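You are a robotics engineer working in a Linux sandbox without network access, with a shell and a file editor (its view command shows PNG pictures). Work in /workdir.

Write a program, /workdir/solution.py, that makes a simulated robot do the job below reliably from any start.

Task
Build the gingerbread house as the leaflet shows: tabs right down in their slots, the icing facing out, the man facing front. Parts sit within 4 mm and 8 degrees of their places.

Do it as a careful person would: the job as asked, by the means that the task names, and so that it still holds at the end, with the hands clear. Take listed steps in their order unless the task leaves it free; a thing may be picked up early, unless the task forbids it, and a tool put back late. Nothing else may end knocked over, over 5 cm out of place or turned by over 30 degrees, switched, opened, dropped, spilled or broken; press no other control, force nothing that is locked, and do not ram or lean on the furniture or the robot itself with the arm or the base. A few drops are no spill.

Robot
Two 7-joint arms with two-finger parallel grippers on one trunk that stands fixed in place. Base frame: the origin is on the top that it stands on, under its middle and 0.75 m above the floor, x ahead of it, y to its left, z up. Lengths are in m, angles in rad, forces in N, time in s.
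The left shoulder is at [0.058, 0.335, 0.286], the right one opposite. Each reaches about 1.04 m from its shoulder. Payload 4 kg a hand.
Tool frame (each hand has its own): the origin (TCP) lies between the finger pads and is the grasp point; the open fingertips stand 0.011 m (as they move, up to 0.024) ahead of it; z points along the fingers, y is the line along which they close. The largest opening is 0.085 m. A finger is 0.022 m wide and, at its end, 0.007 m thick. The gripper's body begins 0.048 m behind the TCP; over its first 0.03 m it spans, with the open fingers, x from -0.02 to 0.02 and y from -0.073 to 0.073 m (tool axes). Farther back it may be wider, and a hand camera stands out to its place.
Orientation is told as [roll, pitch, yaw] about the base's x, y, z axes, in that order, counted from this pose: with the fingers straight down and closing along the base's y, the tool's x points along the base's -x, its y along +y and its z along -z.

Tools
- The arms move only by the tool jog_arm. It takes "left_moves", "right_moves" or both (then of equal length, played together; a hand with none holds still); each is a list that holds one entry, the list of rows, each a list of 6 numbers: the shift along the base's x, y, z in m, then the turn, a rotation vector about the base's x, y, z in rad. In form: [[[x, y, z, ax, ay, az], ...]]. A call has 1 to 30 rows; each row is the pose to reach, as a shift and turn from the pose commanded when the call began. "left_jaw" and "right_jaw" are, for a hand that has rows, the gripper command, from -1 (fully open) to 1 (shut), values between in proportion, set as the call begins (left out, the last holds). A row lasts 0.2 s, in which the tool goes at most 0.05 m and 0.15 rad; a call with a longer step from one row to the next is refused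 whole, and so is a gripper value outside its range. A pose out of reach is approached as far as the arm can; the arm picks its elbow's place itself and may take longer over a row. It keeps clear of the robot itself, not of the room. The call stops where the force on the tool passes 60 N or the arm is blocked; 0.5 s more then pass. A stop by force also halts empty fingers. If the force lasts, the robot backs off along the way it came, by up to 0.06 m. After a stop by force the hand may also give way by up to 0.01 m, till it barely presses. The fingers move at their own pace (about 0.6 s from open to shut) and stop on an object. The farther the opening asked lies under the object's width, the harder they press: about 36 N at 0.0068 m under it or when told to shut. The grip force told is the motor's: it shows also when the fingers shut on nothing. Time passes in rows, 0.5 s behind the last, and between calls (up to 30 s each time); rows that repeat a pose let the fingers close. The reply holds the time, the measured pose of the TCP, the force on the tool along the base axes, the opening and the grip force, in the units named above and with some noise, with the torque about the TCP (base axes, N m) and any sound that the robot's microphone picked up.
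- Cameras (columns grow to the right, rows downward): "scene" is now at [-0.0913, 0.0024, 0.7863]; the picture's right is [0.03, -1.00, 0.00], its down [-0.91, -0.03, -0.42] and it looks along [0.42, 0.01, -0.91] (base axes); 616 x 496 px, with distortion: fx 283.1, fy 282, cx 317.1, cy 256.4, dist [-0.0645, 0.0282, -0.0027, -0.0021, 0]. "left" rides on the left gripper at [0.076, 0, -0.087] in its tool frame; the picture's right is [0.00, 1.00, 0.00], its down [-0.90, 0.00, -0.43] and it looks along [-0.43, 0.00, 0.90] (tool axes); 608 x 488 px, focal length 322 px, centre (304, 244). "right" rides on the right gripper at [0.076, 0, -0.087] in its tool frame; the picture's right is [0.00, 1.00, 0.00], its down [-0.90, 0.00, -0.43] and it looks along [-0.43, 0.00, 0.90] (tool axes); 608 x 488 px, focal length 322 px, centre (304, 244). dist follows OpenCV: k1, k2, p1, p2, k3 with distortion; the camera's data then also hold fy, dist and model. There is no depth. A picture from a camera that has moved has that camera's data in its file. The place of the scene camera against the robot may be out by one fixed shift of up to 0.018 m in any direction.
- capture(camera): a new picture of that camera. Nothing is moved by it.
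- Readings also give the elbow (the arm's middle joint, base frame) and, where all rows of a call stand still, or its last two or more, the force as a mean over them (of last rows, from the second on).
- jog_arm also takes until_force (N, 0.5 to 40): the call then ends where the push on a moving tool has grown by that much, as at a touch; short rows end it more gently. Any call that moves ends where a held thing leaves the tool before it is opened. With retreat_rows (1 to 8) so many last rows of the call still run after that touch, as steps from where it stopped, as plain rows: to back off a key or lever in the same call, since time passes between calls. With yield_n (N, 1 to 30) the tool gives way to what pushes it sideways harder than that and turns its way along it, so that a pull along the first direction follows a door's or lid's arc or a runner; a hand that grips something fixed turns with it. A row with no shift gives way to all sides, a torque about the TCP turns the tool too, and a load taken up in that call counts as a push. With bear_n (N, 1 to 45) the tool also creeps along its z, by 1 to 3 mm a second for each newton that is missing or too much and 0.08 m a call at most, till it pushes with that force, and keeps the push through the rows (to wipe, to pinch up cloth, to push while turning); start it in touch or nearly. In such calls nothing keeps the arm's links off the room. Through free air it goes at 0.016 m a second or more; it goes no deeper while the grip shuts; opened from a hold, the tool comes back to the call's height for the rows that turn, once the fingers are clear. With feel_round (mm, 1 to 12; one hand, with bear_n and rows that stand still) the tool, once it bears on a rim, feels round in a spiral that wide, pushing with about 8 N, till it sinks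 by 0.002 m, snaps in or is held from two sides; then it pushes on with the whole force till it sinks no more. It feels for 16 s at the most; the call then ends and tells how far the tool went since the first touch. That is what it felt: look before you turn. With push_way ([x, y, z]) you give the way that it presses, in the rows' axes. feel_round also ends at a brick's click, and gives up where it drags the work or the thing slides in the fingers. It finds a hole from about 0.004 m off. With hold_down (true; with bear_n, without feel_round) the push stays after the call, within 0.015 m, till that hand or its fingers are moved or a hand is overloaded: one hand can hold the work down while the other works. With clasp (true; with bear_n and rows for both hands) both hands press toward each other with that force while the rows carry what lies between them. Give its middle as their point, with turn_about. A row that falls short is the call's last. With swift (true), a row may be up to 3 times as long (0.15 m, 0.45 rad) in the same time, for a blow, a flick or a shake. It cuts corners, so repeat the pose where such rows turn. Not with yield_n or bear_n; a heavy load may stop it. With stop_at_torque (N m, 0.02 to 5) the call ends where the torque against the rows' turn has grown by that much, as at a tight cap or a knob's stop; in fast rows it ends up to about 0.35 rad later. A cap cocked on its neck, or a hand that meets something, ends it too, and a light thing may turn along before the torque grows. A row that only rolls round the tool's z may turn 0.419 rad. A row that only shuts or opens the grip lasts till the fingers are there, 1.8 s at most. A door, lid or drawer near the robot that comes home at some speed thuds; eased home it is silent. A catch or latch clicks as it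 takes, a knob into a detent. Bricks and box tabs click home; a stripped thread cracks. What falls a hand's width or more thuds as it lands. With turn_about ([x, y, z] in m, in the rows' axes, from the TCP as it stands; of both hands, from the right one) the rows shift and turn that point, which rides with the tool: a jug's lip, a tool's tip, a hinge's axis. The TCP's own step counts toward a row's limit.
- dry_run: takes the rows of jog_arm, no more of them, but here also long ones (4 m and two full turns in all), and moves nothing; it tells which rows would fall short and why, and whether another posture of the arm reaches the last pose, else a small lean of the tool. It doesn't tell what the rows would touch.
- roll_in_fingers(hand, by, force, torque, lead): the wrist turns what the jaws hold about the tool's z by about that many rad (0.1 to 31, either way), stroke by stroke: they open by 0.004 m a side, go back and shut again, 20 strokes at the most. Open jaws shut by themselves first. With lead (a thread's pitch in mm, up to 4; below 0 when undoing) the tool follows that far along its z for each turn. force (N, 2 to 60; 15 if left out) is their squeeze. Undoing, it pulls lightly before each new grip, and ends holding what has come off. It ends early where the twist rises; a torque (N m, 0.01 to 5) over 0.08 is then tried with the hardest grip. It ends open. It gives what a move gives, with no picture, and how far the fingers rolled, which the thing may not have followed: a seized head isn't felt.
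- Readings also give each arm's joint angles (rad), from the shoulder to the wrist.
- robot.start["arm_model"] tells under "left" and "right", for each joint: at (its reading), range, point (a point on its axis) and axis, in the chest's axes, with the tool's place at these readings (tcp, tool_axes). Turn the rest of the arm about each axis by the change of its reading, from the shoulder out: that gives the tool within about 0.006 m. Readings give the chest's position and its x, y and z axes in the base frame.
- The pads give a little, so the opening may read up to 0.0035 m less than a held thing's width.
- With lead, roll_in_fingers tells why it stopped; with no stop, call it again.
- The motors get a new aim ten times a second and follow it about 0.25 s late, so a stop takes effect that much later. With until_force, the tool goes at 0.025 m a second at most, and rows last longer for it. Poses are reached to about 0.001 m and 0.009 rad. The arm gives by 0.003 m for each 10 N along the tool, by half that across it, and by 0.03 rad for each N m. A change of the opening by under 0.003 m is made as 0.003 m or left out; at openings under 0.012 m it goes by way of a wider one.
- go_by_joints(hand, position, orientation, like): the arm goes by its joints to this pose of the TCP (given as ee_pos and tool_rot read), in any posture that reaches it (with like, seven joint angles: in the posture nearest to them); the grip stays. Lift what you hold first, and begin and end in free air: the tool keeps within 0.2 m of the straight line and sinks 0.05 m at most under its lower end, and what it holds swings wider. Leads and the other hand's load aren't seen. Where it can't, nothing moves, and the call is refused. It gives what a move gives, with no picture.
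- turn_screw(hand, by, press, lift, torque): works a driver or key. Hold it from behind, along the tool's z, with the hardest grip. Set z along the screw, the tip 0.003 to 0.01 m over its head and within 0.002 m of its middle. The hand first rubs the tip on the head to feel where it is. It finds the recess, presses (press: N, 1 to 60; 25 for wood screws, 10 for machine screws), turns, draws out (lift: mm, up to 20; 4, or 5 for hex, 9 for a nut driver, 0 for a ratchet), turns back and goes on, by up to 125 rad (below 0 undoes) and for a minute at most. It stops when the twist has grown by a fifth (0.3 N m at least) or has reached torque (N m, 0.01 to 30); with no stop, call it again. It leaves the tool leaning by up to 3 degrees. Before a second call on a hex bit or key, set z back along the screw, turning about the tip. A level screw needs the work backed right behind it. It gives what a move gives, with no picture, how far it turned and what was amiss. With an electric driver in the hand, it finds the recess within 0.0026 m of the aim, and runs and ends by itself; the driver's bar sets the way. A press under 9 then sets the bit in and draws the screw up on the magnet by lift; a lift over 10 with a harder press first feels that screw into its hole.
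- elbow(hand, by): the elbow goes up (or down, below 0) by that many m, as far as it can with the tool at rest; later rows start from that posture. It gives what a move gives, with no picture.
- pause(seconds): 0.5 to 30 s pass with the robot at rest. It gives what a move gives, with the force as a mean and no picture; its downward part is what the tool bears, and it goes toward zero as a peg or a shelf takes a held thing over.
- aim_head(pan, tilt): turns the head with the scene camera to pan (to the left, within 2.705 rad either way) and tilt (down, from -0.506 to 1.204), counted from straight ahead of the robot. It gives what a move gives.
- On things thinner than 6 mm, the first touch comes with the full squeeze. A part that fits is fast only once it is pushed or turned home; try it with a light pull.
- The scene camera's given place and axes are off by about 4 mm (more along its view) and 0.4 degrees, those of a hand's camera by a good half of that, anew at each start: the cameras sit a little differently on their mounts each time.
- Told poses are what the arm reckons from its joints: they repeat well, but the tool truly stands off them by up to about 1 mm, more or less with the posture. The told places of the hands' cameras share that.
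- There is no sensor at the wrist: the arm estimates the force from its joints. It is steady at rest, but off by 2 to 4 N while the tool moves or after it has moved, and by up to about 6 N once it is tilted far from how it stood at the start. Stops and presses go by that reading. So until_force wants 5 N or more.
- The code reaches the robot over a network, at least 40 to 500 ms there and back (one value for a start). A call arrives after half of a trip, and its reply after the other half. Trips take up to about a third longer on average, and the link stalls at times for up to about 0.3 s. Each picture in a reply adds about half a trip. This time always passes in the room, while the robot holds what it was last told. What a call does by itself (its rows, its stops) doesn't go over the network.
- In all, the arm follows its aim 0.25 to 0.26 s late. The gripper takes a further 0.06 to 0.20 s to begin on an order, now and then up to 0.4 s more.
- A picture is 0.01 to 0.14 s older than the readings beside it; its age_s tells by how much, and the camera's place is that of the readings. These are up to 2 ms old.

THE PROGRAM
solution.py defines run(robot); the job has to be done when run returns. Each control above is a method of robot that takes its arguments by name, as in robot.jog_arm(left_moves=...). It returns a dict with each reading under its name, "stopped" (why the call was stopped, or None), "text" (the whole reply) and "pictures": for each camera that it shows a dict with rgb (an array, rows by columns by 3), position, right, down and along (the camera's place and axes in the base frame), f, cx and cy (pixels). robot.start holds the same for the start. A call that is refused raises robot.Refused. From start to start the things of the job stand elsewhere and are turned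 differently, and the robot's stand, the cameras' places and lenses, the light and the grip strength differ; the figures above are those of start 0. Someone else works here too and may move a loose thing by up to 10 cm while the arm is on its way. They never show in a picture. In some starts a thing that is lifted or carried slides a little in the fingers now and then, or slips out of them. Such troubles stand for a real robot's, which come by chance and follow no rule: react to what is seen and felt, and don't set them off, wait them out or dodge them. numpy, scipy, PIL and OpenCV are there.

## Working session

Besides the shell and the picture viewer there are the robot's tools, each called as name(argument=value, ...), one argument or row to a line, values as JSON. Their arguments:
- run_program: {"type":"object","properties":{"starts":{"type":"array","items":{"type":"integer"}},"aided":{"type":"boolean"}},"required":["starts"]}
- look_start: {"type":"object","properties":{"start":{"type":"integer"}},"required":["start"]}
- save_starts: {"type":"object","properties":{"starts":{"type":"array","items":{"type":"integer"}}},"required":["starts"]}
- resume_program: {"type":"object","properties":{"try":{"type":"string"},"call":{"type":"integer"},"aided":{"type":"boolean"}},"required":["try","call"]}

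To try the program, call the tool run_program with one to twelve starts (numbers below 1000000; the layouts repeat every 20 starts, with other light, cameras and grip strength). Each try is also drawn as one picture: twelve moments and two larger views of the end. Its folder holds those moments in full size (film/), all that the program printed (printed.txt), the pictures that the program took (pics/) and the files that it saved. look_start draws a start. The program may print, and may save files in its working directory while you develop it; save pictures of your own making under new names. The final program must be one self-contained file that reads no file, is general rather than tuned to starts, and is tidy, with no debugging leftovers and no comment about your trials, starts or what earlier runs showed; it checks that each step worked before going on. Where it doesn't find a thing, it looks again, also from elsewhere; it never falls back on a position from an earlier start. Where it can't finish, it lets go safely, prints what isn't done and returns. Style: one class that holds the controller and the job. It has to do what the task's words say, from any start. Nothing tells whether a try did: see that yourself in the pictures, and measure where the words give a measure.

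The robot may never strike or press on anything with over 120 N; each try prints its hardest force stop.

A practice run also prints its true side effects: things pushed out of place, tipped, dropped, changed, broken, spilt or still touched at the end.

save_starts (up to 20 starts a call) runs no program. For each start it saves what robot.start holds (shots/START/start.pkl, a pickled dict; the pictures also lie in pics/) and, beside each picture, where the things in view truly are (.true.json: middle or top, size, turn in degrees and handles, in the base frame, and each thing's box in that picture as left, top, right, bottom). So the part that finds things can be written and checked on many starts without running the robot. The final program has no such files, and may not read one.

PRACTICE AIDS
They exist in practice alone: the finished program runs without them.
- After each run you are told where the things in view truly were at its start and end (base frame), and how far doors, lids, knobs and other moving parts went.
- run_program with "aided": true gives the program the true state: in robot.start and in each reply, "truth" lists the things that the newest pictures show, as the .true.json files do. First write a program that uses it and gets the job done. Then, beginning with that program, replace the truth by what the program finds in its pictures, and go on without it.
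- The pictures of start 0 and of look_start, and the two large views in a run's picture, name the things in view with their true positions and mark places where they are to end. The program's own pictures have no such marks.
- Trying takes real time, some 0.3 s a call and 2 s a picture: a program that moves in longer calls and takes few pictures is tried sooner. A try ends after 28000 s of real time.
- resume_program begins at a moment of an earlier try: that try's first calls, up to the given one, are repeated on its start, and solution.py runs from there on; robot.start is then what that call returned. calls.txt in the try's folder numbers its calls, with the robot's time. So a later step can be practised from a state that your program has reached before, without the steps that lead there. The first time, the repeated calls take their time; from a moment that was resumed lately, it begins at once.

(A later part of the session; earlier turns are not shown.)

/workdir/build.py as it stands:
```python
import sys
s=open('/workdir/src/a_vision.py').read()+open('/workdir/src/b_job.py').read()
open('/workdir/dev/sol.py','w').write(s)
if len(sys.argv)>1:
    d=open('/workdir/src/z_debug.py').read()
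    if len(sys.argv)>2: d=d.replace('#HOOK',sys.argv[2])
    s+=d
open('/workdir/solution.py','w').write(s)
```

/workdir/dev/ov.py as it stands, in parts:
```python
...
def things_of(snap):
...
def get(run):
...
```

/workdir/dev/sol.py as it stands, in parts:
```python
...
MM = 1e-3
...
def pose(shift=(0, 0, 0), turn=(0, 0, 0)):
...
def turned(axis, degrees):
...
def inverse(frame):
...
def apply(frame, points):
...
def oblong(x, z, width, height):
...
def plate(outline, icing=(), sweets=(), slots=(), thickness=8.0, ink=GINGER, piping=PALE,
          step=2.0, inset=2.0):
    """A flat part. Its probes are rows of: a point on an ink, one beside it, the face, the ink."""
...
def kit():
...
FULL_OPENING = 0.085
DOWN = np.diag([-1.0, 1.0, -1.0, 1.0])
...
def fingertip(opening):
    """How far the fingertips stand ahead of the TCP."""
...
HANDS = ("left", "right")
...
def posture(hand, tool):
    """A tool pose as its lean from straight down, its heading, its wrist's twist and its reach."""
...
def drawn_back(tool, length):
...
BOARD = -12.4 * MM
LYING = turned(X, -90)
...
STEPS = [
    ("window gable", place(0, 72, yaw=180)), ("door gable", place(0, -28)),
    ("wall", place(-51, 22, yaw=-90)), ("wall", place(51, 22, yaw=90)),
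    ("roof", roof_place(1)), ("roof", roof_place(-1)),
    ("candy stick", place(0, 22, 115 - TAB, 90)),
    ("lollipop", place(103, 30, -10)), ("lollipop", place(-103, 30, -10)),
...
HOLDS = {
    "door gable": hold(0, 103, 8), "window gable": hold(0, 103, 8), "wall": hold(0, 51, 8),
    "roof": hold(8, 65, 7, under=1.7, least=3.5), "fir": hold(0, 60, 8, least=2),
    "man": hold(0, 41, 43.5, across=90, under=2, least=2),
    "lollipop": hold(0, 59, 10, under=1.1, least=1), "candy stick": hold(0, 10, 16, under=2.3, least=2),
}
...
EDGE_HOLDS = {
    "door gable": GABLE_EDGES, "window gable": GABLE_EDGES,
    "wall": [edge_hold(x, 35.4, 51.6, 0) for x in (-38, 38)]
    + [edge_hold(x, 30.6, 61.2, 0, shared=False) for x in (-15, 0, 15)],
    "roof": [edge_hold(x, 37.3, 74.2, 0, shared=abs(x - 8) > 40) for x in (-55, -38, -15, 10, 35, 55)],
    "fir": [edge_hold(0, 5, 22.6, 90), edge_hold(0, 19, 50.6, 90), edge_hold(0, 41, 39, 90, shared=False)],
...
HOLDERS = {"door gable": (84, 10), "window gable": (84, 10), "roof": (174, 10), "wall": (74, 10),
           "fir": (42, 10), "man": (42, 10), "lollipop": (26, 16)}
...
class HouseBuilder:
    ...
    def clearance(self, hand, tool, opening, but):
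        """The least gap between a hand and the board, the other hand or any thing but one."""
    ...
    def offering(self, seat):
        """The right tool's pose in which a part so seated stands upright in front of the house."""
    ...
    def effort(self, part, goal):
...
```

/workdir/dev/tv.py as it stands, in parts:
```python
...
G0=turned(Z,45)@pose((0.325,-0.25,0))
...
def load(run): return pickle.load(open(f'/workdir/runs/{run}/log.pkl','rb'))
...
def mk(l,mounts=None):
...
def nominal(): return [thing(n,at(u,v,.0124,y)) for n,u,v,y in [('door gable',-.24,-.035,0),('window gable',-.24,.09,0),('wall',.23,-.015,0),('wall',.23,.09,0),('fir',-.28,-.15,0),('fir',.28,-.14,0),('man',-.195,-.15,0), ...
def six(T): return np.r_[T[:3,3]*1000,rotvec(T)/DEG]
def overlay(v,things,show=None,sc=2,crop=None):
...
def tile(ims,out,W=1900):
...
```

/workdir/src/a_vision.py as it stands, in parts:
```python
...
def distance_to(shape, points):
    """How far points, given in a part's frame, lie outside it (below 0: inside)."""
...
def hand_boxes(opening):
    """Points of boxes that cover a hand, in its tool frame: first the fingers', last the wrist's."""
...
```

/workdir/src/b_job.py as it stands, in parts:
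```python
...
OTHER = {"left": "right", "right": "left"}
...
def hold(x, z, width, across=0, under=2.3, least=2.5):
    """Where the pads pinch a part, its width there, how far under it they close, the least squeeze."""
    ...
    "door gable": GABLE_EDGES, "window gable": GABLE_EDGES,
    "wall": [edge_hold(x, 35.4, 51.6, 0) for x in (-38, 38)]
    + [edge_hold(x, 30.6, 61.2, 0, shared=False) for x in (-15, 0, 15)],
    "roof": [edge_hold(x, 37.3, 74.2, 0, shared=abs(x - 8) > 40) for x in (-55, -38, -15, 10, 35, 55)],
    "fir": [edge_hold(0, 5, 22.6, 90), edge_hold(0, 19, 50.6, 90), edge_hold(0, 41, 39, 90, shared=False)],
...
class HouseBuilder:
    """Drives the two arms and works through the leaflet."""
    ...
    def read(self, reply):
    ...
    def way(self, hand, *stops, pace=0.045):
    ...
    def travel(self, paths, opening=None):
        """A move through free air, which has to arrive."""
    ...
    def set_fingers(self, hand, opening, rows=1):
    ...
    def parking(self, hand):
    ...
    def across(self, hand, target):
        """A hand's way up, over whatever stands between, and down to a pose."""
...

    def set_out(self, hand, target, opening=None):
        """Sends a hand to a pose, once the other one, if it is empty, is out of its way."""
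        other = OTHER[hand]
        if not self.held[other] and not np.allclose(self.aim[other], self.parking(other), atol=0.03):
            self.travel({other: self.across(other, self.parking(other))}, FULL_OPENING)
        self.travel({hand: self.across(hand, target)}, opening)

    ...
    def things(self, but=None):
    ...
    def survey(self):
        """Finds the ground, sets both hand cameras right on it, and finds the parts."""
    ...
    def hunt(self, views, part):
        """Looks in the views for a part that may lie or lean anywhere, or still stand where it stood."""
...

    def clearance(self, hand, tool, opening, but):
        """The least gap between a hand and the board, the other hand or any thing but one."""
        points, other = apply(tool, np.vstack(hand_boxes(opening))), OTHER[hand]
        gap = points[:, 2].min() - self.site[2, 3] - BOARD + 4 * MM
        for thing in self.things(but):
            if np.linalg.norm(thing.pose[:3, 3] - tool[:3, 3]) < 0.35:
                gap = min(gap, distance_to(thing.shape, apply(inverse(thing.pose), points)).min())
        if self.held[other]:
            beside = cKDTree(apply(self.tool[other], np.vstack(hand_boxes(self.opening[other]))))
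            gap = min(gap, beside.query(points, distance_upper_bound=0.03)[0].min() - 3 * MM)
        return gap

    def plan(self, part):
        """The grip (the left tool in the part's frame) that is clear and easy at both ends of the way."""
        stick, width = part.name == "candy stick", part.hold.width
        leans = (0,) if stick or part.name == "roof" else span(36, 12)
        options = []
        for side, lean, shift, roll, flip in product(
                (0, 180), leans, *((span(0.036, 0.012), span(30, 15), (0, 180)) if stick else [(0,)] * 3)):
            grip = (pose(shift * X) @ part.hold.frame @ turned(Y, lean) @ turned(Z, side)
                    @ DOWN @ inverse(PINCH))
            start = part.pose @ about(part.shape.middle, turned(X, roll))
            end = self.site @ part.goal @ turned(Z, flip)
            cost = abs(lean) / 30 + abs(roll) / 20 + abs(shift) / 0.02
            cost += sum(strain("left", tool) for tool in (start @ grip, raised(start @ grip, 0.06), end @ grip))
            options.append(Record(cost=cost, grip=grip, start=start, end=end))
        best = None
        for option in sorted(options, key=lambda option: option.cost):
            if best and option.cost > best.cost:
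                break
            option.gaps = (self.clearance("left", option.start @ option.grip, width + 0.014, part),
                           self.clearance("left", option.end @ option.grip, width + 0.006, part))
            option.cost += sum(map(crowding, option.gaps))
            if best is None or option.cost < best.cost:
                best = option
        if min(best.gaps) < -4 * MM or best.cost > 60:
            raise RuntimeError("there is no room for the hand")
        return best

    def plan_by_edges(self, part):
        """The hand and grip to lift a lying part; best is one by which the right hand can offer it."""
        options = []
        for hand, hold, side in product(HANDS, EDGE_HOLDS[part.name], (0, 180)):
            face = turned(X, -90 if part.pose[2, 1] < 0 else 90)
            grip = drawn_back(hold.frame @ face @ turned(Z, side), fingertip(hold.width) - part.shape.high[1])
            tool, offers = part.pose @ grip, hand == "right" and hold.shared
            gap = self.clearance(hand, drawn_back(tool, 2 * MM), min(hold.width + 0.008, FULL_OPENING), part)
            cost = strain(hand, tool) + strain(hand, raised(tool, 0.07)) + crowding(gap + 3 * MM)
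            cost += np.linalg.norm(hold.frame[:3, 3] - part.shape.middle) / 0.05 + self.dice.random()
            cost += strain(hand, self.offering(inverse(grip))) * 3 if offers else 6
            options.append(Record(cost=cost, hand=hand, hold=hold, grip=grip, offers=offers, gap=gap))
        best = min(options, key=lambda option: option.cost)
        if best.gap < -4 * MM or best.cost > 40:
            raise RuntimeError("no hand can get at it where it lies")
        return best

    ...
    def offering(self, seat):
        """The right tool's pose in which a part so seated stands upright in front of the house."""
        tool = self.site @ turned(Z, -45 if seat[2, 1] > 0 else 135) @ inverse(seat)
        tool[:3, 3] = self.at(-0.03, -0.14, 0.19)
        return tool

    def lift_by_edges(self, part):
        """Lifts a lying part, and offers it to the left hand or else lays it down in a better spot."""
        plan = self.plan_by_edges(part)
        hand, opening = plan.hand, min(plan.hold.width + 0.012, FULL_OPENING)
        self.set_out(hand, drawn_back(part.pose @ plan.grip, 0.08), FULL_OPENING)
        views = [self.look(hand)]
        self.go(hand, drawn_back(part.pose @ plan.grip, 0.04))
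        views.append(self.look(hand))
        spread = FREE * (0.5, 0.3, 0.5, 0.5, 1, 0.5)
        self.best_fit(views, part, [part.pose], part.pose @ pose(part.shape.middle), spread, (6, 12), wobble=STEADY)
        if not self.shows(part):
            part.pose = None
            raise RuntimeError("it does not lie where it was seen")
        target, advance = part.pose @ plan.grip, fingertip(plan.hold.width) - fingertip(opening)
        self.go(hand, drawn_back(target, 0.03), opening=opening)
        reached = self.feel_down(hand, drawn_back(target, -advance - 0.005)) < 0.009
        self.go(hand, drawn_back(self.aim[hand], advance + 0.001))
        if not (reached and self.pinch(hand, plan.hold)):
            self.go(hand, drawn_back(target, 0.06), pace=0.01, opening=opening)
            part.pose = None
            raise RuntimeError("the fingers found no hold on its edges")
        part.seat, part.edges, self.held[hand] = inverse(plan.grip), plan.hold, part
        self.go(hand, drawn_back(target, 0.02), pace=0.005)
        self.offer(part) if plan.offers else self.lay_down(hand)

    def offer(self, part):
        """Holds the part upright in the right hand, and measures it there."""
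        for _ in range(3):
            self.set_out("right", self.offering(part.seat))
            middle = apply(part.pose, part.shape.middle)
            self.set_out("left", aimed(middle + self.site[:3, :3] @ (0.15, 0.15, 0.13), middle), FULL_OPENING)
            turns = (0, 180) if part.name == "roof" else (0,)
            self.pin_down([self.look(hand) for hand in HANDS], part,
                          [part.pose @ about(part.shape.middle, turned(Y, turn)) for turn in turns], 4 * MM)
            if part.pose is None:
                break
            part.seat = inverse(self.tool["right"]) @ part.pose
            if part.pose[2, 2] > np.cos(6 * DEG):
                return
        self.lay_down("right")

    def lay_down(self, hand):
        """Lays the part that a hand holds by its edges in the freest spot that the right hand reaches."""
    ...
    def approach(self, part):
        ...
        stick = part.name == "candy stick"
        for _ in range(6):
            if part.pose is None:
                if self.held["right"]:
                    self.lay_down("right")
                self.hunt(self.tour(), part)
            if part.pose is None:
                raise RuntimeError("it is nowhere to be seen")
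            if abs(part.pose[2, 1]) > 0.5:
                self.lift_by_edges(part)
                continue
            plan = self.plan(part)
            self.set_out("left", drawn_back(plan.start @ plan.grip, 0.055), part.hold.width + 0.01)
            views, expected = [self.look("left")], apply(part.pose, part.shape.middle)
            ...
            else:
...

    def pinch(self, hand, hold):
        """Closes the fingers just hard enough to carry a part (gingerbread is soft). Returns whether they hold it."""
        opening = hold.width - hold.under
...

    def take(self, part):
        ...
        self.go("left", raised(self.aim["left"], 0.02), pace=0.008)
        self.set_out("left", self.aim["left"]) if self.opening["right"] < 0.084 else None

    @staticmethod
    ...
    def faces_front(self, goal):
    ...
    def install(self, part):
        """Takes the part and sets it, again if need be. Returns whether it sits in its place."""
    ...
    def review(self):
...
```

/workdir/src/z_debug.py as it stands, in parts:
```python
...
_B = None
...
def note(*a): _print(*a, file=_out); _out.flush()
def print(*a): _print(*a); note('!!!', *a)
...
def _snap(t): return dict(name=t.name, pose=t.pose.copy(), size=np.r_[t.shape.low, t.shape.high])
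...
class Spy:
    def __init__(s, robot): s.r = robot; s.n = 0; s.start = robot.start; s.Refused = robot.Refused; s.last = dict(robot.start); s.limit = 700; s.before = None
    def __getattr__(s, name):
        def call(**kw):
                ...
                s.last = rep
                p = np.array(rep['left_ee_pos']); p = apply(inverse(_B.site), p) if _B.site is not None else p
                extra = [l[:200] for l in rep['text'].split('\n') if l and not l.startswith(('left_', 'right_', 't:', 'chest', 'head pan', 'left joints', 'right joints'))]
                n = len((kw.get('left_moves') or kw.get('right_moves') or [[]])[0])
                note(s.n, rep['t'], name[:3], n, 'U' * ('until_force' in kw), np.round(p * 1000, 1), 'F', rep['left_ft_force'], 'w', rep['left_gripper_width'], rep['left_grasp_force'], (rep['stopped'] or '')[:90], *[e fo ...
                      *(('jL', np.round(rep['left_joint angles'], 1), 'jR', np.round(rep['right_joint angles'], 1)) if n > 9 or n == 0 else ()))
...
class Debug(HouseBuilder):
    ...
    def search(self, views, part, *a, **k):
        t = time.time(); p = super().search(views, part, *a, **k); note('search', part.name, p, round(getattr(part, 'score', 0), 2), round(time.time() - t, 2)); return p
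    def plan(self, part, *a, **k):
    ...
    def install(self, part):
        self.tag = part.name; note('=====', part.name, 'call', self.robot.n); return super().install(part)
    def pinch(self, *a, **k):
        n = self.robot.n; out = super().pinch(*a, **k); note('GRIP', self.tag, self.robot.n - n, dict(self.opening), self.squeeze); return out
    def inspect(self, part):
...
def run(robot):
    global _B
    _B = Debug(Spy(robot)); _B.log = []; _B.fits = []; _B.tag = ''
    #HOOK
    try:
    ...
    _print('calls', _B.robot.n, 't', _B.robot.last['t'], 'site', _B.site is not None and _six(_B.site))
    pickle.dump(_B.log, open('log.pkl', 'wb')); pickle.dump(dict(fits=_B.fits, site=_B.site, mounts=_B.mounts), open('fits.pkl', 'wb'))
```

```bash
cd /workdir && python3 - <<'EOF'
p='src/b_job.py'; s=open(p).read()
def rep(a,b):
    global s
    assert s.count(a)==1,(s.count(a),a); s=s.replace(a,b)
rep('''    def set_out(self, hand, target, opening=None):
        """Sends a hand to a pose, once the other one, if it is empty, is out of its way."""
        other = OTHER[hand]
        if not self.held[other] and not np.allclose(self.aim[other], self.parking(other), atol=0.03):
            self.travel({other: self.across(other, self.parking(other))}, FULL_OPENING)
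''','''    def park(self, hand):
        if not self.held[hand] and not np.allclose(self.aim[hand], self.parking(hand), atol=0.03):
            self.travel({hand: self.across(hand, self.parking(hand))}, FULL_OPENING)

    def set_out(self, hand, target, opening=None):
        """Sends a hand to a pose, once the other one, if it is empty, is out of its way."""
        self.park(OTHER[hand])
''')
rep('''        self.set_out("left", self.aim["left"]) if self.opening["right"] < 0.084 else None
''','''        self.park("right")
''')
rep("if abs(part.pose[2, 1]) > 0.5:","if abs(part.pose[2, 1]) > 0.5 and not stick:")
rep("        self.offer(part) if plan.offers else self.lay_down(hand)\n","""        if plan.offers:
            self.offer(part)
        else:
            self.lay_down(hand)
""")
open(p,'w').write(s)

p='src/z_debug.py'; s=open(p).read()
rep("""                p = np.array(rep['left_ee_pos']);""","""                h = 'right' if 'right_moves' in kw and 'left_moves' not in kw else 'left'
                p = np.array(rep[h + '_ee_pos']);""")
rep("""'U' * ('until_force' in kw), np.round(p * 1000, 1), 'F', rep['left_ft_force'], 'w', rep['left_gripper_width'], rep['left_grasp_force'],""",
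    """h[0] + 'U' * ('until_force' in kw), np.round(p * 1000, 1), 'F', rep[h + '_ft_force'], 'w', rep[h + '_gripper_width'], rep[h + '_grasp_force'],""")
rep("s.limit = 700","s.limit = 900")
rep("note('search', part.name, p, round(getattr(part, 'score', 0), 2), round(time.time() - t, 2)); return p","""note('search', part.name, p, round(time.time() - t, 2)); return p
    def truths(self, part):
        for t in self.truth or []:
            if part.name in t['name'] and part.pose is not None:
                d = np.array(t['centre']) - apply(part.pose, (part.shape.low + part.shape.high) / 2)
                if np.linalg.norm(d) < .05: return ('TRUE', d @ self.site[:3, :3] * 1000, t.get('yaw'), t.get('tilt'))
        return ('TRUE?', [(np.round(apply(inverse(self.site), t['centre']) * 1000), t.get('tilt')) for t in self.truth or [] if part.name in t['name']])
    def pin_down(self, views, part, seeds, size):
        t = time.time(); self.hunts.append(dict(views=[v.index for v in views], cams=[v.camera for v in views], things=[_snap(o) for o in self.things(part)], name=part.name, origin=part.origin, end=part.end, site=self.site, seeds=seeds, size=size))
        super().pin_down(views, part, seeds, size)
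        note('PIN', len(self.hunts) - 1, part.name, 'm %.2f/%d' % (part.match, part.hits), part.pose is not None and (np.round(apply(inverse(self.site) @ part.pose, part.shape.middle) * 1000), 'up', part.pose[2, :3]), *self.truths(part), round(time.time() - t, 1))
    def plan_by_edges(self, part):
        o = super().plan_by_edges(part); note('EDGES', part.name, o.hand, o.hold.frame[:3, 3] * 1000, 'offers', o.offers, 'gap %.1f cost %.1f' % (o.gap * 1000, o.cost)); return o
    def examine(self, views, part):
        out = super().examine(views, part)
        if len(views) > 2: note('REVIEW', part.name, '%.1f %.1f' % (out[0] * 1000, out[1]), 'm %.2f/%d' % (part.match, part.hits), *self.truths(part))
        return out
    def move(self, paths, opening=None, touch=None):
        part = self.held['left']; n = len(paths.get('left', ()))
        if part and n > 7 and not touch and self.drops.get(id(part)) and self.luck.random() < (1 if self.faces_front(part.end) else .6):
            self.drops[id(part)] -= 1; k = int(self.luck.integers(1, n)); note('!!! FORCED DROP', part.name, k, n)
            cut = lambda a, b: {h: (p + [p[-1]] * 99)[a:b] for h, p in paths.items()}
            if super().move(cut(0, k)): super().move(cut(k, k + 2), part.hold.width + .004)
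            self.set_fingers('left', part.hold.width - part.hold.under)
            return False
        return super().move(paths, opening, touch)""")
rep("return super().install(part)","""
        if self.luck.random() < self.drop_rate.get(part.name, self.drop_rate.get('*', 0)): self.drops[id(part)] = 1
        return super().install(part)""")
rep("note('=====', part.name, 'call', self.robot.n); ","note('=====', part.name, 'call', self.robot.n)")
rep("""    def pinch(self, *a, **k):
        n = self.robot.n; out = super().pinch(*a, **k); note('GRIP', self.tag, self.robot.n - n, dict(self.opening), self.squeeze); return out""","""    def pinch(self, hand, hold):
        n = self.robot.n; out = super().pinch(hand, hold); note('GRIP', self.tag, hand, self.robot.n - n, self.opening[hand], self.squeeze[hand]); return out""")
rep("_B.tag = ''\n","_B.tag = ''; _B.hunts = []; _B.drops = {}; _B.drop_rate = {}; _B.luck = np.random.default_rng(int(robot.start['pictures']['scene']['rgb'].sum()))\n")
rep("dict(fits=_B.fits,","dict(hunts=_B.hunts, fits=_B.fits,")
open(p,'w').write(s)
EOF
python3 build.py debug && cat > dev/t14.py <<'EOF'
import sys; sys.path.insert(0,'/workdir/dev')
from ov import *
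import sol
def builder(site,things):
    B=sol.HouseBuilder.__new__(sol.HouseBuilder); B.kit=sol.kit(); B.held=dict(left=None,right=None); B.site=site; B.dice=np.random.default_rng(0)
    B.ground=things[0]; B.holders=[t for t in things if t.name=='holder']; B.parts=[t for t in things[1:] if t.name!='holder']; return B
if __name__=='__main__':
  ims=[]
  for run,name,idx in (('012_start113','wall',[28,29]),('014_start114','man',[103,104]),('014_start112','man',[138,139]),('014_start127','roof',[48,49])):
    L,F=get(run); idx=[i for i in idx if i<len(L)]
    f=[f for f in F['fits'] if max(f['views'])<idx[0]][-1]; th=things_of(f['things']); part=th[f['loose'][0][0][0]] if f['loose'] else None
    if run.endswith('127'):
        f=[f for f in F['fits'] if max(f['views'])<=idx[0] and f['loose']][-1]; th=things_of(f['things']); part=th[f['loose'][0][0][0]]
    B=builder(F['site'],th); part.origin=part.end=None; vs=[mk(L[i],F['mounts']) for i in idx]
    t=time.time(); B.hunt(vs,part); print(run,part.name,[L[i]['tag'] for i in idx],part.match,part.hits,part.pose is not None and (apply(inverse(B.site)@part.pose,part.shape.middle)*1000,part.pose[2,:3]),time.time()-t)
    if part.pose is not None: ims+=[overlay(v,th,[part],3,25) for v in vs]
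  tile(ims,'/tmp/a.png',1500)
EOF
python3 dev/t14.py
```

```text
012_start113 wall ['wall', 'wall'] 0.6742671009771987 207.0 (array([-153.52,   -9.7 ,   -1.03]), array([ 0.14,  0.98, -0.11])) 0.712935209274292
014_start114 man ['man'] 0.6611570247933884 80.0 (array([ -35.91, -126.66,   -1.27]), array([0.05, 0.94, 0.35])) 0.21114444732666016
014_start112 man ['man'] 0.5714285714285714 84.0 (array([ -36.39, -113.74,   -3.76]), array([ 0.1 , -0.99,  0.13])) 0.22319531440734863
014_start127 wall ['wall', 'wall'] 0.42162162162162165 78.0 (array([104.36, 175.85,  23.67]), array([0.17, 0.53, 0.83])) 0.46028590202331543
```

```bash
cd /workdir && cat > dev/t11.py <<'EOF'
import sys; sys.path.insert(0,'/workdir/dev')
from sol import *
import tv
np.set_printoptions(precision=2,suppress=True,linewidth=200)
B=HouseBuilder.__new__(HouseBuilder); B.kit=kit(); B.held=dict(left=None,right=None); B.dice=np.random.default_rng(0); B.tool={}; B.opening={}
for shift in (0,.05):
    B.site=tv.G0@pose((shift,0,.0244)); B.ground=Record(name='ground',shape=B.kit['ground'],pose=B.site@pose(-6*MM*Z)@LYING)
    B.holders=[];B.parts=[]
    for t in tv.nominal():
        B.parts.append(Record(name=t.name,shape=B.kit[t.name],hold=HOLDS[t.name],pose=B.site@pose((0,0,-.0244))@inverse(tv.G0)@t.pose,goal=None))
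        w,h=HOLDERS[t.name]; B.holders.append(Record(name='holder',shape=plate(oblong(0,h/2,w,h),thickness=24),pose=B.parts[-1].pose))
    B.parts.append(Record(name='candy stick',shape=B.kit['candy stick'],hold=HOLDS['candy stick'],pose=B.site@pose((0.1,-.17,BOARD)),goal=None))
    for h in HANDS: a=posture(h,B.parking(h)); print('park',h,a.reach,a.twist)
    for name,goal in STEPS:
        part=min([p for p in B.parts if p.name==name and p.goal is None],key=lambda p:B.effort(p,B.site@goal)); part.goal=goal
        o=B.plan(part); a,b=posture('left',o.start@o.grip),posture('left',o.end@o.grip)
        print(name,tv.six(inverse(B.site)@o.start)[[0,1,5]],tv.six(o.grip@DOWN),np.array(o.gaps)*1000,'%.3f %.2f | %.3f %.2f'%(a.reach,a.twist,b.reach,b.twist),'%.1f'%o.cost)
        if name=='man': w=posture('left',B.site@pose((-.19,-.078,.045))@turned(Z,-90)@o.grip); print('   show',w.reach,w.twist)
        if shift==0 and name in EDGE_HOLDS:
            for hold in EDGE_HOLDS[name][:2]:
              if hold.shared:
                for face,side in product((-90,90),(0,180)):
                    grip=drawn_back(hold.frame@turned(X,face)@turned(Z,side),fingertip(hold.width)-part.shape.high[1]); tool=B.offering(inverse(grip))
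                    B.tool['right']=tool;B.opening['right']=hold.width;B.held['right']=part; part.pose=tool@inverse(grip); w=posture('right',tool)
                    try: q=B.plan(part); s='%s %s %.1f'%(tv.six(q.grip@DOWN)[3:],np.array(q.gaps)*1000,q.cost)
                    except RuntimeError as e: s=str(e)
                    B.held['right']=None
                    print('      ',hold.frame[:3,3]*1000,face,side,'%.2f %.2f'%(w.reach,w.twist),'gap %.0f'%(B.clearance('right',tool,hold.width,part)*1000),s)
        part.pose=o.end
EOF
python3 dev/t11.py | cut -c1-150
```

```text
park left 0.640307199492676 -0.9190478513186155
park right 0.6164252003942229 -0.6793412718439233
window gable [-240.   90.    0.] [  0.    0.  120.5   0.    0.    0. ] [39.5 55.1] 0.434 -1.07 | 0.409 1.45 0.4
       [ 0.   0.  -2.5] -90 0 0.43 -1.47 gap 44 [-18.82  -0.   179.01] [39.5  53.59] 0.8
       [ 0.   0.  -2.5] -90 180 0.43 1.67 gap 44 [-18.82  -0.   179.01] [39.5  53.59] 0.8
       [ 0.   0.  -2.5] 90 0 0.43 -1.47 gap 44 [ 0. 12.  0.] [39.5  53.59] 0.7
       [ 0.   0.  -2.5] 90 180 0.43 1.67 gap 44 [ 0. 12.  0.] [39.5  53.59] 0.7
door gable [-240.  -35.    0.] [  0.    0.  120.5   0.    0.    0. ] [39.5  44.52] 0.541 -1.19 | 0.502 -1.67 0.4
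       [ 0.   0.  -2.5] -90 0 0.43 -1.47 gap 44 [  0.   0. 180.] [39.5  16.51] 2.7
       [ 0.   0.  -2.5] -90 180 0.43 1.67 gap 44 [  0.   0. 180.] [39.5  16.51] 2.7
       [ 0.   0.  -2.5] 90 0 0.43 -1.47 gap 44 [ 0. 12.  0.] [39.5  43.58] 0.7
       [ 0.   0.  -2.5] 90 180 0.43 1.67 gap 44 [ 0. 12.  0.] [39.5  43.58] 0.7
wall [230. -15.   0.] [  0.    0.   68.5   0.    0.  180. ] [35.  13.5] 0.548 1.03 | 0.437 0.01 0.2
       [-38.    0.   35.4] -90 0 0.43 0.10 gap 48 [  0.   0. 180.] [ 0.63 13.5 ] 6.6
       [-38.    0.   35.4] -90 180 0.43 -3.04 gap 39 [  0.   0. 180.] [ 0.63 13.5 ] 6.6
       [-38.    0.   35.4] 90 0 0.43 -3.04 gap 39 [ 18.82   0.   179.01] [5.7 3.7] 3.0
       [-38.    0.   35.4] 90 180 0.43 0.10 gap 48 [ 18.82   0.   179.01] [5.7 3.7] 3.0
       [38.   0.  35.4] -90 0 0.43 0.10 gap 48 [-18.82  -0.   179.01] [5.7 3.6] 2.8
       [38.   0.  35.4] -90 180 0.43 -3.04 gap 39 [-18.82  -0.   179.01] [5.7 3.6] 2.8
       [38.   0.  35.4] 90 0 0.43 -3.04 gap 39 [  0.   0. 180.] [ 0.63 13.5 ] 6.9
       [38.   0.  35.4] 90 180 0.43 0.10 gap 48 [  0.   0. 180.] [ 0.63 13.5 ] 6.9
wall [230.  90.   0.] [ 0.   0.  68.5  0.   0.   0. ] [35.  13.5] 0.463 -2.23 | 0.448 -0.23 0.5
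       [-38.    0.   35.4] -90 0 0.43 0.10 gap 48 [0. 0. 0.] [ 0.63 13.5 ] 7.0
       [-38.    0.   35.4] -90 180 0.43 -3.04 gap 39 [0. 0. 0.] [ 0.63 13.5 ] 7.0
       [-38.    0.   35.4] 90 0 0.43 -3.04 gap 39 [ 0. 12.  0.] [5.7 3.7] 2.8
       [-38.    0.   35.4] 90 180 0.43 0.10 gap 48 [ 0. 12.  0.] [5.7 3.7] 2.8
       [38.   0.  35.4] -90 0 0.43 0.10 gap 48 [  0. -12.   0.] [5.7 3.6] 3.1
       [38.   0.  35.4] -90 180 0.43 -3.04 gap 39 [  0. -12.   0.] [5.7 3.6] 3.1
       [38.   0.  35.4] 90 0 0.43 -3.04 gap 39 [0. 0. 0.] [ 0.63 13.5 ] 6.6
       [38.   0.  35.4] 90 180 0.43 0.10 gap 48 [0. 0. 0.] [ 0.63 13.5 ] 6.6
roof [-380.   25.   90.] [ 8.   0.  82.5  0.   0.   0. ] [39.5  20.26] 0.544 0.68 | 0.448 0.33 0.2
       [-55.    0.   37.3] -90 0 0.43 0.10 gap 48 [0. 0. 0.] [20.11 20.26] 3.0
       [-55.    0.   37.3] -90 180 0.43 -3.04 gap 39 [0. 0. 0.] [20.11 20.26] 3.0
       [-55.    0.   37.3] 90 0 0.43 -3.04 gap 39 [0. 0. 0.] [20.11 20.26] 0.2
       [-55.    0.   37.3] 90 180 0.43 0.10 gap 48 [0. 0. 0.] [20.11 20.26] 0.2
       [-38.    0.   37.3] -90 0 0.43 0.10 gap 48 [0. 0. 0.] [ 3.41 20.26] 3.1
       [-38.    0.   37.3] -90 180 0.43 -3.04 gap 39 [0. 0. 0.] [ 3.41 20.26] 3.1
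       [-38.    0.   37.3] 90 0 0.43 -3.04 gap 39 [0. 0. 0.] [ 3.41 20.26] 1.5
       [-38.    0.   37.3] 90 180 0.43 0.10 gap 48 [0. 0. 0.] [ 3.41 20.26] 1.5
roof [365.  25. -90.] [  8.    0.   82.5   0.    0.  180. ] [39.5  -2.12] 0.607 -0.77 | 0.499 -0.50 12.6
       [-55.    0.   37.3] -90 0 0.43 0.10 gap 48 [  0.   0. 180.] [20.11 -2.12] 15.0
       [-55.    0.   37.3] -90 180 0.43 -3.04 gap 39 [  0.   0. 180.] [20.11 -2.12] 15.0
       [-55.    0.   37.3] 90 0 0.43 -3.04 gap 39 [  0.   0. 180.] [20.11 -2.12] 12.9
       [-55.    0.   37.3] 90 180 0.43 0.10 gap 48 [  0.   0. 180.] [20.11 -2.12] 12.9
       [-38.    0.   37.3] -90 0 0.43 0.10 gap 48 [  0.   0. 180.] [ 3.41 -2.12] 15.1
       [-38.    0.   37.3] -90 180 0.43 -3.04 gap 39 [  0.   0. 180.] [ 3.41 -2.12] 15.1
       [-38.    0.   37.3] 90 0 0.43 -3.04 gap 39 [  0.   0. 180.] [ 3.41 -2.12] 14.2
       [-38.    0.   37.3] 90 180 0.43 0.10 gap 48 [  0.   0. 180.] [ 3.41 -2.12] 14.2
candy stick [ 100. -170.    0.] [  0.    0.   27.5   0.    0.  180. ] [8.68 3.1 ] 0.636 1.34 | 0.464 -0.11 2.1
lollipop [ 195. -140.    0.] [  0.    0.   76.5   0.    0.  180. ] [37.   24.68] 0.644 1.18 | 0.457 1.22 0.4
       [ 0.   0.  59.8] -90 0 0.43 -1.47 gap 46 [  0.   0. 180.] [ 0.58 24.68] 6.8
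       [ 0.   0.  59.8] -90 180 0.43 1.67 gap 51 [  0.   0. 180.] [ 0.58 24.68] 6.8
       [ 0.   0.  59.8] 90 0 0.43 -1.47 gap 46 [0. 0. 0.] [ 0.58 16.5 ] 6.9
       [ 0.   0.  59.8] 90 180 0.43 1.67 gap 51 [0. 0. 0.] [ 0.58 16.5 ] 6.9
lollipop [ 360. -140.    0.] [ -7.12   0.    74.99 -37.42  -0.   176.07] [33.  23.4] 0.652 1.13 | 0.465 2.00 1.2
       [ 0.   0.  59.8] -90 0 0.43 -1.47 gap 46 [  0.   0. 180.] [ 0.58 16.5 ] 6.9
       [ 0.   0.  59.8] -90 180 0.43 1.67 gap 51 [  0.   0. 180.] [ 0.58 16.5 ] 6.9
       [ 0.   0.  59.8] 90 0 0.43 -1.47 gap 46 [0. 0. 0.] [ 0.58 25.07] 6.8
       [ 0.   0.  59.8] 90 180 0.43 1.67 gap 51 [0. 0. 0.] [ 0.58 25.07] 6.8
man [-195. -150.    0.] [-0.   -3.64 58.12  9.42 -9.42 89.64] [19.15  9.79] 0.686 0.22 | 0.599 -0.02 1.4
   show 0.5830121683070973 -1.1879281232660268
       [ 0.  0. 12.] -90 0 0.43 -1.47 gap 46 [ 0.  0. 90.] [14.37 -3.  ] 14.4
       [ 0.  0. 12.] -90 180 0.43 1.67 gap 51 [ 0.  0. 90.] [13.74 -3.  ] 14.4
       [ 0.  0. 12.] 90 0 0.43 -1.47 gap 46 [ 9.42 -9.42 89.64] [13.98 -2.4 ] 13.8
       [ 0.  0. 12.] 90 180 0.43 1.67 gap 51 [ 9.42 -9.42 89.64] [13.98 -2.4 ] 13.8
fir [-280. -150.    0.] [ 0.   0.  77.5  0.   0.   0. ] [39.5  14.24] 0.650 -1.20 | 0.529 -1.48 0.4
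       [0. 0. 5.] -90 0 0.43 -1.47 gap 46 [  0.   0. 180.] [39.   5.2] 1.3
       [0. 0. 5.] -90 180 0.43 1.67 gap 47 [  0.   0. 180.] [23.91  5.2 ] 1.3
       [0. 0. 5.] 90 0 0.43 -1.47 gap 46 [0. 0. 0.] [39.   5.2] 1.3
       [0. 0. 5.] 90 180 0.43 1.67 gap 47 [0. 0. 0.] [23.91  5.2 ] 1.3
       [ 0.  0. 19.] -90 0 0.43 -1.47 gap 44 [-55.62  -0.   171.19] [23.82 12.47] 1.6
       [ 0.  0. 19.] -90 180 0.43 1.67 gap 44 [-55.62  -0.   171.19] [13.32 12.47] 1.6
       [ 0.  0. 19.] 90 0 0.43 -1.47 gap 44 [0. 0. 0.] [24.86  0.84] 6.3
       [ 0.  0. 19.] 90 180 0.43 1.67 gap 44 [0. 0. 0.] [13.35  0.84] 6.3
fir [ 280. -140.    0.] [  0.    0.   77.5   0.    0.  180. ] [39.5  14.24] 0.681 1.06 | 0.545 1.31 0.7
       [0. 0. 5.] -90 0 0.43 -1.47 gap 46 [  0.   0. 180.] [39.   14.24] 0.3
       [0. 0. 5.] -90 180 0.43 1.67 gap 47 [  0.   0. 180.] [23.91 14.24] 0.3
       [0. 0. 5.] 90 0 0.43 -1.47 gap 46 [0. 0. 0.] [39.   14.24] 0.3
       [0. 0. 5.] 90 180 0.43 1.67 gap 47 [0. 0. 0.] [23.91 14.24] 0.3
       [ 0.  0. 19.] -90 0 0.43 -1.47 gap 44 [  0.   0. 180.] [24.86 14.24] 0.3
       [ 0.  0. 19.] -90 180 0.43 1.67 gap 44 [  0.   0. 180.] [13.35 14.24] 0.3
       [ 0.  0. 19.] 90 0 0.43 -1.47 gap 44 [0. 0. 0.] [24.86 14.24] 0.3
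       [ 0.  0. 19.] 90 180 0.43 1.67 gap 44 [0. 0. 0.] [13.35 14.24] 0.3
park left 0.6746880858748894 -0.9715647132657437
park right 0.6391923697291176 -0.7568398087033916
window gable [-240.   90.    0.] [  0.    0.  120.5   0.    0.    0. ] [39.5 55.1] 0.414 -1.19 | 0.418 1.32 0.4
door gable [-240.  -35.    0.] [  0.    0.  120.5   0.    0.    0. ] [39.5  44.52] 0.526 -1.28 | 0.509 -1.77 0.4
wall [230. -15.   0.] [  0.    0.   68.5   0.    0.  180. ] [35.  13.5] 0.575 0.95 | 0.440 -0.11 0.2
wall [230.  90.   0.] [ 0.   0.  68.5  0.   0.   0. ] [35.  13.5] 0.495 -2.31 | 0.462 -0.34 0.5
roof [-380.   25.   90.] [ 8.   0.  82.5  0.   0.   0. ] [39.5  20.26] 0.514 0.60 | 0.434 0.21 0.1
roof [365.  25. -90.] [  8.    0.   82.5   0.    0.  180. ] [39.5  -2.12] 0.642 -0.82 | 0.525 -0.58 12.6
candy stick [ 100. -170.    0.] [  0.    0.   27.5   0.    0.  180. ] [8.68 3.1 ] 0.650 1.26 | 0.471 -0.23 2.1
lollipop [ 195. -140.    0.] [  0.    0.   76.5   0.    0.  180. ] [37.   24.68] 0.664 1.11 | 0.476 1.12 0.3
lollipop [ 360. -140.    0.] [ -7.12   0.    74.99 -37.42  -0.   176.07] [33.  23.4] 0.675 1.07 | 0.447 1.89 1.2
man [-195. -150.    0.] [-0.   -3.64 58.12  9.42 -9.42 89.64] [19.15  9.79] 0.677 0.15 | 0.602 -0.10 0.8
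   show 0.5668375287674857 -1.272657156784347
fir [-280. -150.    0.] [ 0.   0.  77.5  0.   0.   0. ] [39.5  14.24] 0.634 -1.27 | 0.527 -1.58 0.4
fir [ 280. -140.    0.] [ -3.64   0.    77.12 -18.82  -0.   179.01] [39.5  13.18] 0.671 1.09 | 0.539 1.34 0.8
```

```bash
cd /workdir && python3 - <<'EOF'
import pickle,glob
f=sorted(glob.glob('shots/*/start.pkl'))[0]; s=pickle.load(open(f,'rb'))
for h in ('left','right'):
    m=s['arm_model'][h]; print(h,[j['range'] for j in m['joints']] if isinstance(m,dict) and 'joints' in m else m)
EOF
grep -h "jR" runs/014_start101/detail.txt | sed -E 's/.*jL/jL/' | head -12
```

```text
left {'at': [-0.36111, 0.31329, -1.00426, 1.50011, 0.26424, 1.47096, 2.49495], 'range': [[-3.05433, 3.05433], [-2.19911, 2.19911], [-3.05433, 3.05433], [0.03491, 2.53073], [-3.05433, 3.05433], [-2.04204, 2.04204], [-3.05433, 3.05433]], 'point': [[0.06, 0.33, -0.1283], [0.0581, 0.335, 0.0], [0.1165, 0.3639, 0.2002], [0.1736, 0.3818, 0.402], [0.3356, 0.2518, 0.3832], [0.4196, 0.1881, 0.3729], [0.4197, 0.1878, 0.2054]], 'axis': [[0.0, 0.0, -1.0], [-0.3534, 0.9355, 0.0], [0.2884, 0.1089, 0.9513], [0.5613, 0.7857, -0.2601], [0.7942, -0.5997, -0.0978], [0.6026, 0.798, -0.0002], [0.0013, -0.0013, -1.0]], 'slides': [False, False, False, False, False, False, False], 'tcp': [0.4199, 0.1876, 0.0634], 'tool_axes': [[-1.0, 0.0001, -0.0013], [0.0001, 1.0, -0.0013], [0.0013, -0.0013, -1.0]]}
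right {'at': [-0.70983, 0.63059, -1.16326, 1.58877, 0.59516, 1.31929, 2.60421], 'range': [[-3.05433, 3.05433], [-2.19911, 2.19911], [-3.05433, 3.05433], [0.03491, 2.53073], [-3.05433, 3.05433], [-2.04204, 2.04204], [-3.05433, 3.05433]], 'point': [[0.06, -0.33, -0.1283], [0.0565, -0.3341, 0.0], [0.1464, -0.4198, 0.17], [0.2386, -0.4956, 0.3433], [0.4102, -0.3875, 0.295], [0.4984, -0.335, 0.2688], [0.4986, -0.3351, 0.1013]], 'axis': [[0.0, 0.0, 1.0], [0.6518, 0.7584, 0.0], [-0.4472, 0.3843, -0.8077], [-0.3041, 0.7839, 0.5413], [-0.833, -0.4945, 0.2482], [-0.511, 0.8596, -0.0022], [-0.0018, 0.0015, 1.0]], 'slides': [False, False, False, False, False, False, False], 'tcp': [0.4988, -0.3353, -0.0407], 'tool_axes': [[-1.0, 0.001, -0.0018], [0.001, 1.0, -0.0015], [0.0018, -0.0015, -1.0]]}
jL [-0.4  0.6 -1.1  1.4  0.5  1.4  2.5] jR [-0.8  0.7 -1.5  1.5  0.7  1.6  2.5]
jL [ 0.7  0.4  0.   1.5 -0.   1.2  0. ] jR [-0.8  0.7 -1.5  1.5  0.7  1.6  2.5]
jL [ 0.7  0.4  0.   1.5 -0.   1.2  0. ] jR [-0.1  0.6  0.3  1.2 -0.2  1.4 -0.5]
jL [ 0.5  0.3 -0.2  1.7  0.   1.2  0.1] jR [ 0.3  0.9  0.1  0.9 -0.5  1.8 -1.1]
jL [ 0.9  0.3  0.   1.7 -0.   1.2 -1.5] jR [ 0.1  0.6  0.1  1.2 -0.4  1.7 -0.8]
jL [ 0.8  0.4 -0.6  1.8  0.3  1.   0.8] jR [-0.1  0.6  0.3  1.2 -0.2  1.4 -0.6]
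jL [ 0.8  0.3  0.2  2.  -0.1  0.8 -1.4] jR [ 0.3  0.8  0.1  1.1 -0.6  1.7 -1.1]
jL [ 0.8  0.6 -0.5  1.5  0.3  1.1  0.7] jR [-0.1  0.6  0.3  1.2 -0.2  1.4 -0.6]
jL [ 0.3  0.6 -0.5  1.6  0.4  1.   1.4] jR [ 0.2  1.   0.1  0.8 -0.6  1.8 -1.1]
jL [ 0.4  0.6  0.2  1.4 -0.1  1.2 -0.7] jR [-0.1  0.6  0.3  1.2 -0.2  1.4 -0.5]
jL [ 1.1  0.4  0.1  1.8 -0.1  0.9 -1.8] jR [ 0.2  0.7  0.1  1.3 -0.5  1.7 -0.8]
jL [ 0.6  0.6 -0.2  1.9  0.2  0.8 -0.2] jR [ 0.3  0.7  0.1  1.3 -0.5  1.6 -1. ]
```

```bash
cd /workdir && python3 - <<'EOF'
p='src/b_job.py'; s=open(p).read()
def rep(a,b):
    global s
    assert s.count(a)==1,(s.count(a),a); s=s.replace(a,b)
rep("turned(Z, -45 if seat[2, 1] > 0 else 135)","turned(Z, -35 if seat[2, 1] > 0 else 145)")
rep("(0.15, 0.15, 0.13)","(0.12, 0.17, 0.13)")
rep("for x in (-38, 38)]","for x in (-41, 41)]")
rep("for x in (-55, -38, -15, 10, 35, 55)]","for x in (-58, -42, -15, 10, 35, 58)]")
rep('''"""The least gap between a hand and the board, the other hand or any thing but one."""''','''"""The least gap between a hand and the board, any thing but one, or the hand that offers that one."""''')
rep("        if self.held[other]:\n","        if self.held[other] and np.linalg.norm(tool[:3, 3] - but.pose[:3, 3]) < 0.01 + 2 * but.shape.high[2]:\n")
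open(p,'w').write(s)
EOF
python3 - <<'EOF'
p='/workdir/src/b_job.py'; s=open(p).read()
def rep(a,b):
    global s
    assert s.count(a)==1,(s.count(a),a); s=s.replace(a,b)
i=s.index("    def clearance("); j=s.index("    def plan(self")
s=s[:i]+'''    def clearance(self, tool, opening, but, beside=None):
        """The least gap between a hand and the board, any thing but one, or a hand beside it."""
        points = apply(tool, np.vstack(hand_boxes(opening)))
        gap = points[:, 2].min() - self.site[2, 3] - BOARD + 4 * MM
        for thing in self.things(but):
            if np.linalg.norm(thing.pose[:3, 3] - tool[:3, 3]) < 0.35:
                gap = min(gap, distance_to(thing.shape, apply(inverse(thing.pose), points)).min())
        if beside:
            other = cKDTree(apply(self.tool[beside], np.vstack(hand_boxes(self.opening[beside]))))
            gap = min(gap, other.query(points, distance_upper_bound=0.03)[0].min() - 3 * MM)
        return gap

'''+s[j:]
rep('self.clearance("left", option.start @ option.grip, width + 0.014, part)','self.clearance(option.start @ option.grip, width + 0.014, part, self.held["right"] and "right")')
s=s.replace('self.clearance("left", ','self.clearance(').replace('self.clearance(hand, ','self.clearance(')
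open(p,'w').write(s)
EOF
sed -i "s/B.clearance('right',tool/B.clearance(tool/" dev/t11.py
cat > dev/hook4.py <<'EOF'
def exp():
    B = _B; B.survey(); B.drop_rate = {'*': 1}
    steps = [STEPS[i] for i in B.luck.permutation([0, 1, 2, 3, 7, 8, 9, 10, 11])[:3]]
    for name, goal in steps:
        part = min([p for p in B.parts if p.name == name and p.goal is None], key=lambda p: B.effort(p, B.site @ goal)); part.goal = goal
        if not B.install(part): print('Not done:', name); break
    B.review()
_B.build = exp
EOF
python3 build.py debug "$(sed '2,$s/^/    /' dev/hook4.py)" && python3 dev/t11.py | head -75 | grep -v " 180 0.4" | cut -c1-120
```

```text
park left 0.640307199492676 -0.9190478513186155
park right 0.6164252003942229 -0.6793412718439233
window gable [-240.   90.    0.] [  0.    0.  120.5   0.    0.    0. ] [39.5 55.1] 0.434 -1.07 | 0.409 1.45 0.4
       [ 0.   0.  -2.5] -90 0 0.49 -1.32 gap 44 [-18.82  -0.   179.01] [287.38  53.59] 0.8
       [ 0.   0.  -2.5] 90 0 0.49 -1.32 gap 44 [ 0. 12.  0.] [287.38  53.59] 0.8
door gable [-240.  -35.    0.] [  0.    0.  120.5   0.    0.    0. ] [39.5  44.52] 0.541 -1.19 | 0.502 -1.67 0.4
       [ 0.   0.  -2.5] -90 0 0.49 -1.32 gap 44 [-18.82  -0.   179.01] [287.38  43.53] 0.8
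       [ 0.   0.  -2.5] 90 0 0.49 -1.32 gap 44 [ 0. 12.  0.] [287.38  43.58] 0.8
wall [230. -15.   0.] [  0.    0.   68.5   0.    0.  180. ] [35.  13.5] 0.548 1.03 | 0.437 0.01 0.2
       [-41.    0.   35.4] -90 0 0.49 0.25 gap 55 [  0.   0. 180.] [ 0.19 13.5 ] 7.6
       [-41.    0.   35.4] 90 0 0.49 -2.89 gap 40 [ 18.82   0.   179.01] [8.62 3.7 ] 2.6
       [41.   0.  35.4] -90 0 0.49 0.25 gap 55 [-18.82  -0.   179.01] [8.62 3.6 ] 2.4
       [41.   0.  35.4] 90 0 0.49 -2.89 gap 40 [  0.   0. 180.] [ 0.19 13.5 ] 7.9
wall [230.  90.   0.] [ 0.   0.  68.5  0.   0.   0. ] [35.  13.5] 0.463 -2.23 | 0.448 -0.23 0.5
       [-41.    0.   35.4] -90 0 0.49 0.25 gap 55 [0. 0. 0.] [ 0.19 13.5 ] 7.9
       [-41.    0.   35.4] 90 0 0.49 -2.89 gap 40 [ 0. 12.  0.] [8.62 3.7 ] 2.4
       [41.   0.  35.4] -90 0 0.49 0.25 gap 55 [  0. -12.   0.] [8.62 3.6 ] 2.6
       [41.   0.  35.4] 90 0 0.49 -2.89 gap 40 [0. 0. 0.] [ 0.19 13.5 ] 7.6
roof [-380.   25.   90.] [ 8.   0.  82.5  0.   0.   0. ] [39.5  20.26] 0.544 0.68 | 0.448 0.33 0.2
       [-58.    0.   37.3] -90 0 0.49 0.25 gap 55 [0. 0. 0.] [23.1  20.26] 2.4
       [-58.    0.   37.3] 90 0 0.49 -2.89 gap 40 [0. 0. 0.] [23.1  20.26] 0.2
       [-42.    0.   37.3] -90 0 0.49 0.25 gap 55 [0. 0. 0.] [ 7.25 20.26] 2.1
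       [-42.    0.   37.3] 90 0 0.49 -2.89 gap 40 [0. 0. 0.] [ 7.25 20.26] 0.9
roof [365.  25. -90.] [  8.    0.   82.5   0.    0.  180. ] [39.5  -2.12] 0.607 -0.77 | 0.499 -0.50 12.6
       [-58.    0.   37.3] -90 0 0.49 0.25 gap 55 [  0.   0. 180.] [23.1  -2.12] 14.4
       [-58.    0.   37.3] 90 0 0.49 -2.89 gap 40 [  0.   0. 180.] [23.1  -2.12] 12.8
       [-42.    0.   37.3] -90 0 0.49 0.25 gap 55 [  0.   0. 180.] [ 7.25 -2.12] 14.2
       [-42.    0.   37.3] 90 0 0.49 -2.89 gap 40 [  0.   0. 180.] [ 7.25 -2.12] 13.5
candy stick [ 100. -170.    0.] [  0.    0.   27.5   0.    0.  180. ] [8.68 3.1 ] 0.636 1.34 | 0.464 -0.11 2.1
lollipop [ 195. -140.    0.] [  0.    0.   76.5   0.    0.  180. ] [37.   24.68] 0.644 1.18 | 0.457 1.22 0.4
       [ 0.   0.  59.8] -90 0 0.49 -1.32 gap 42 [  0.   0. 180.] [ 0.58 24.68] 6.9
       [ 0.   0.  59.8] 90 0 0.49 -1.32 gap 42 [0. 0. 0.] [ 0.58 16.5 ] 6.9
lollipop [ 360. -140.    0.] [ -7.12   0.    74.99 -37.42  -0.   176.07] [33.  23.4] 0.652 1.13 | 0.465 2.00 1.2
       [ 0.   0.  59.8] -90 0 0.49 -1.32 gap 42 [  0.   0. 180.] [ 0.58 16.5 ] 6.9
       [ 0.   0.  59.8] 90 0 0.49 -1.32 gap 42 [0. 0. 0.] [ 0.58 25.07] 6.9
man [-195. -150.    0.] [-0.   -3.64 58.12  9.42 -9.42 89.64] [19.15  9.79] 0.686 0.22 | 0.599 -0.02 1.4
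   show 0.5830121683070973 -1.1879281232660268
       [ 0.  0. 12.] -90 0 0.49 -1.32 gap 42 [ 9.42 -9.42 89.64] [12.1   9.79] 3.0
       [ 0.  0. 12.] 90 0 0.49 -1.32 gap 42 [ 9.42 -9.42 89.64] [13.98  9.79] 1.2
fir [-280. -150.    0.] [ 0.   0.  77.5  0.   0.   0. ] [39.5  14.24] 0.650 -1.20 | 0.529 -1.48 0.4
       [0. 0. 5.] -90 0 0.49 -1.32 gap 42 [  0.   0. 180.] [39.   14.24] 0.3
       [0. 0. 5.] 90 0 0.49 -1.32 gap 42 [0. 0. 0.] [39.   14.24] 0.3
       [ 0.  0. 19.] -90 0 0.49 -1.32 gap 42 [  0.   0. 180.] [24.86 14.24] 0.3
       [ 0.  0. 19.] 90 0 0.49 -1.32 gap 42 [0. 0. 0.] [24.86 14.24] 0.3
fir [ 280. -140.    0.] [  0.    0.   77.5   0.    0.  180. ] [39.5  14.24] 0.681 1.06 | 0.545 1.31 0.7
Exception ignored on flushing sys.stdout:
BrokenPipeError: [Errno 32] Broken pipe
```

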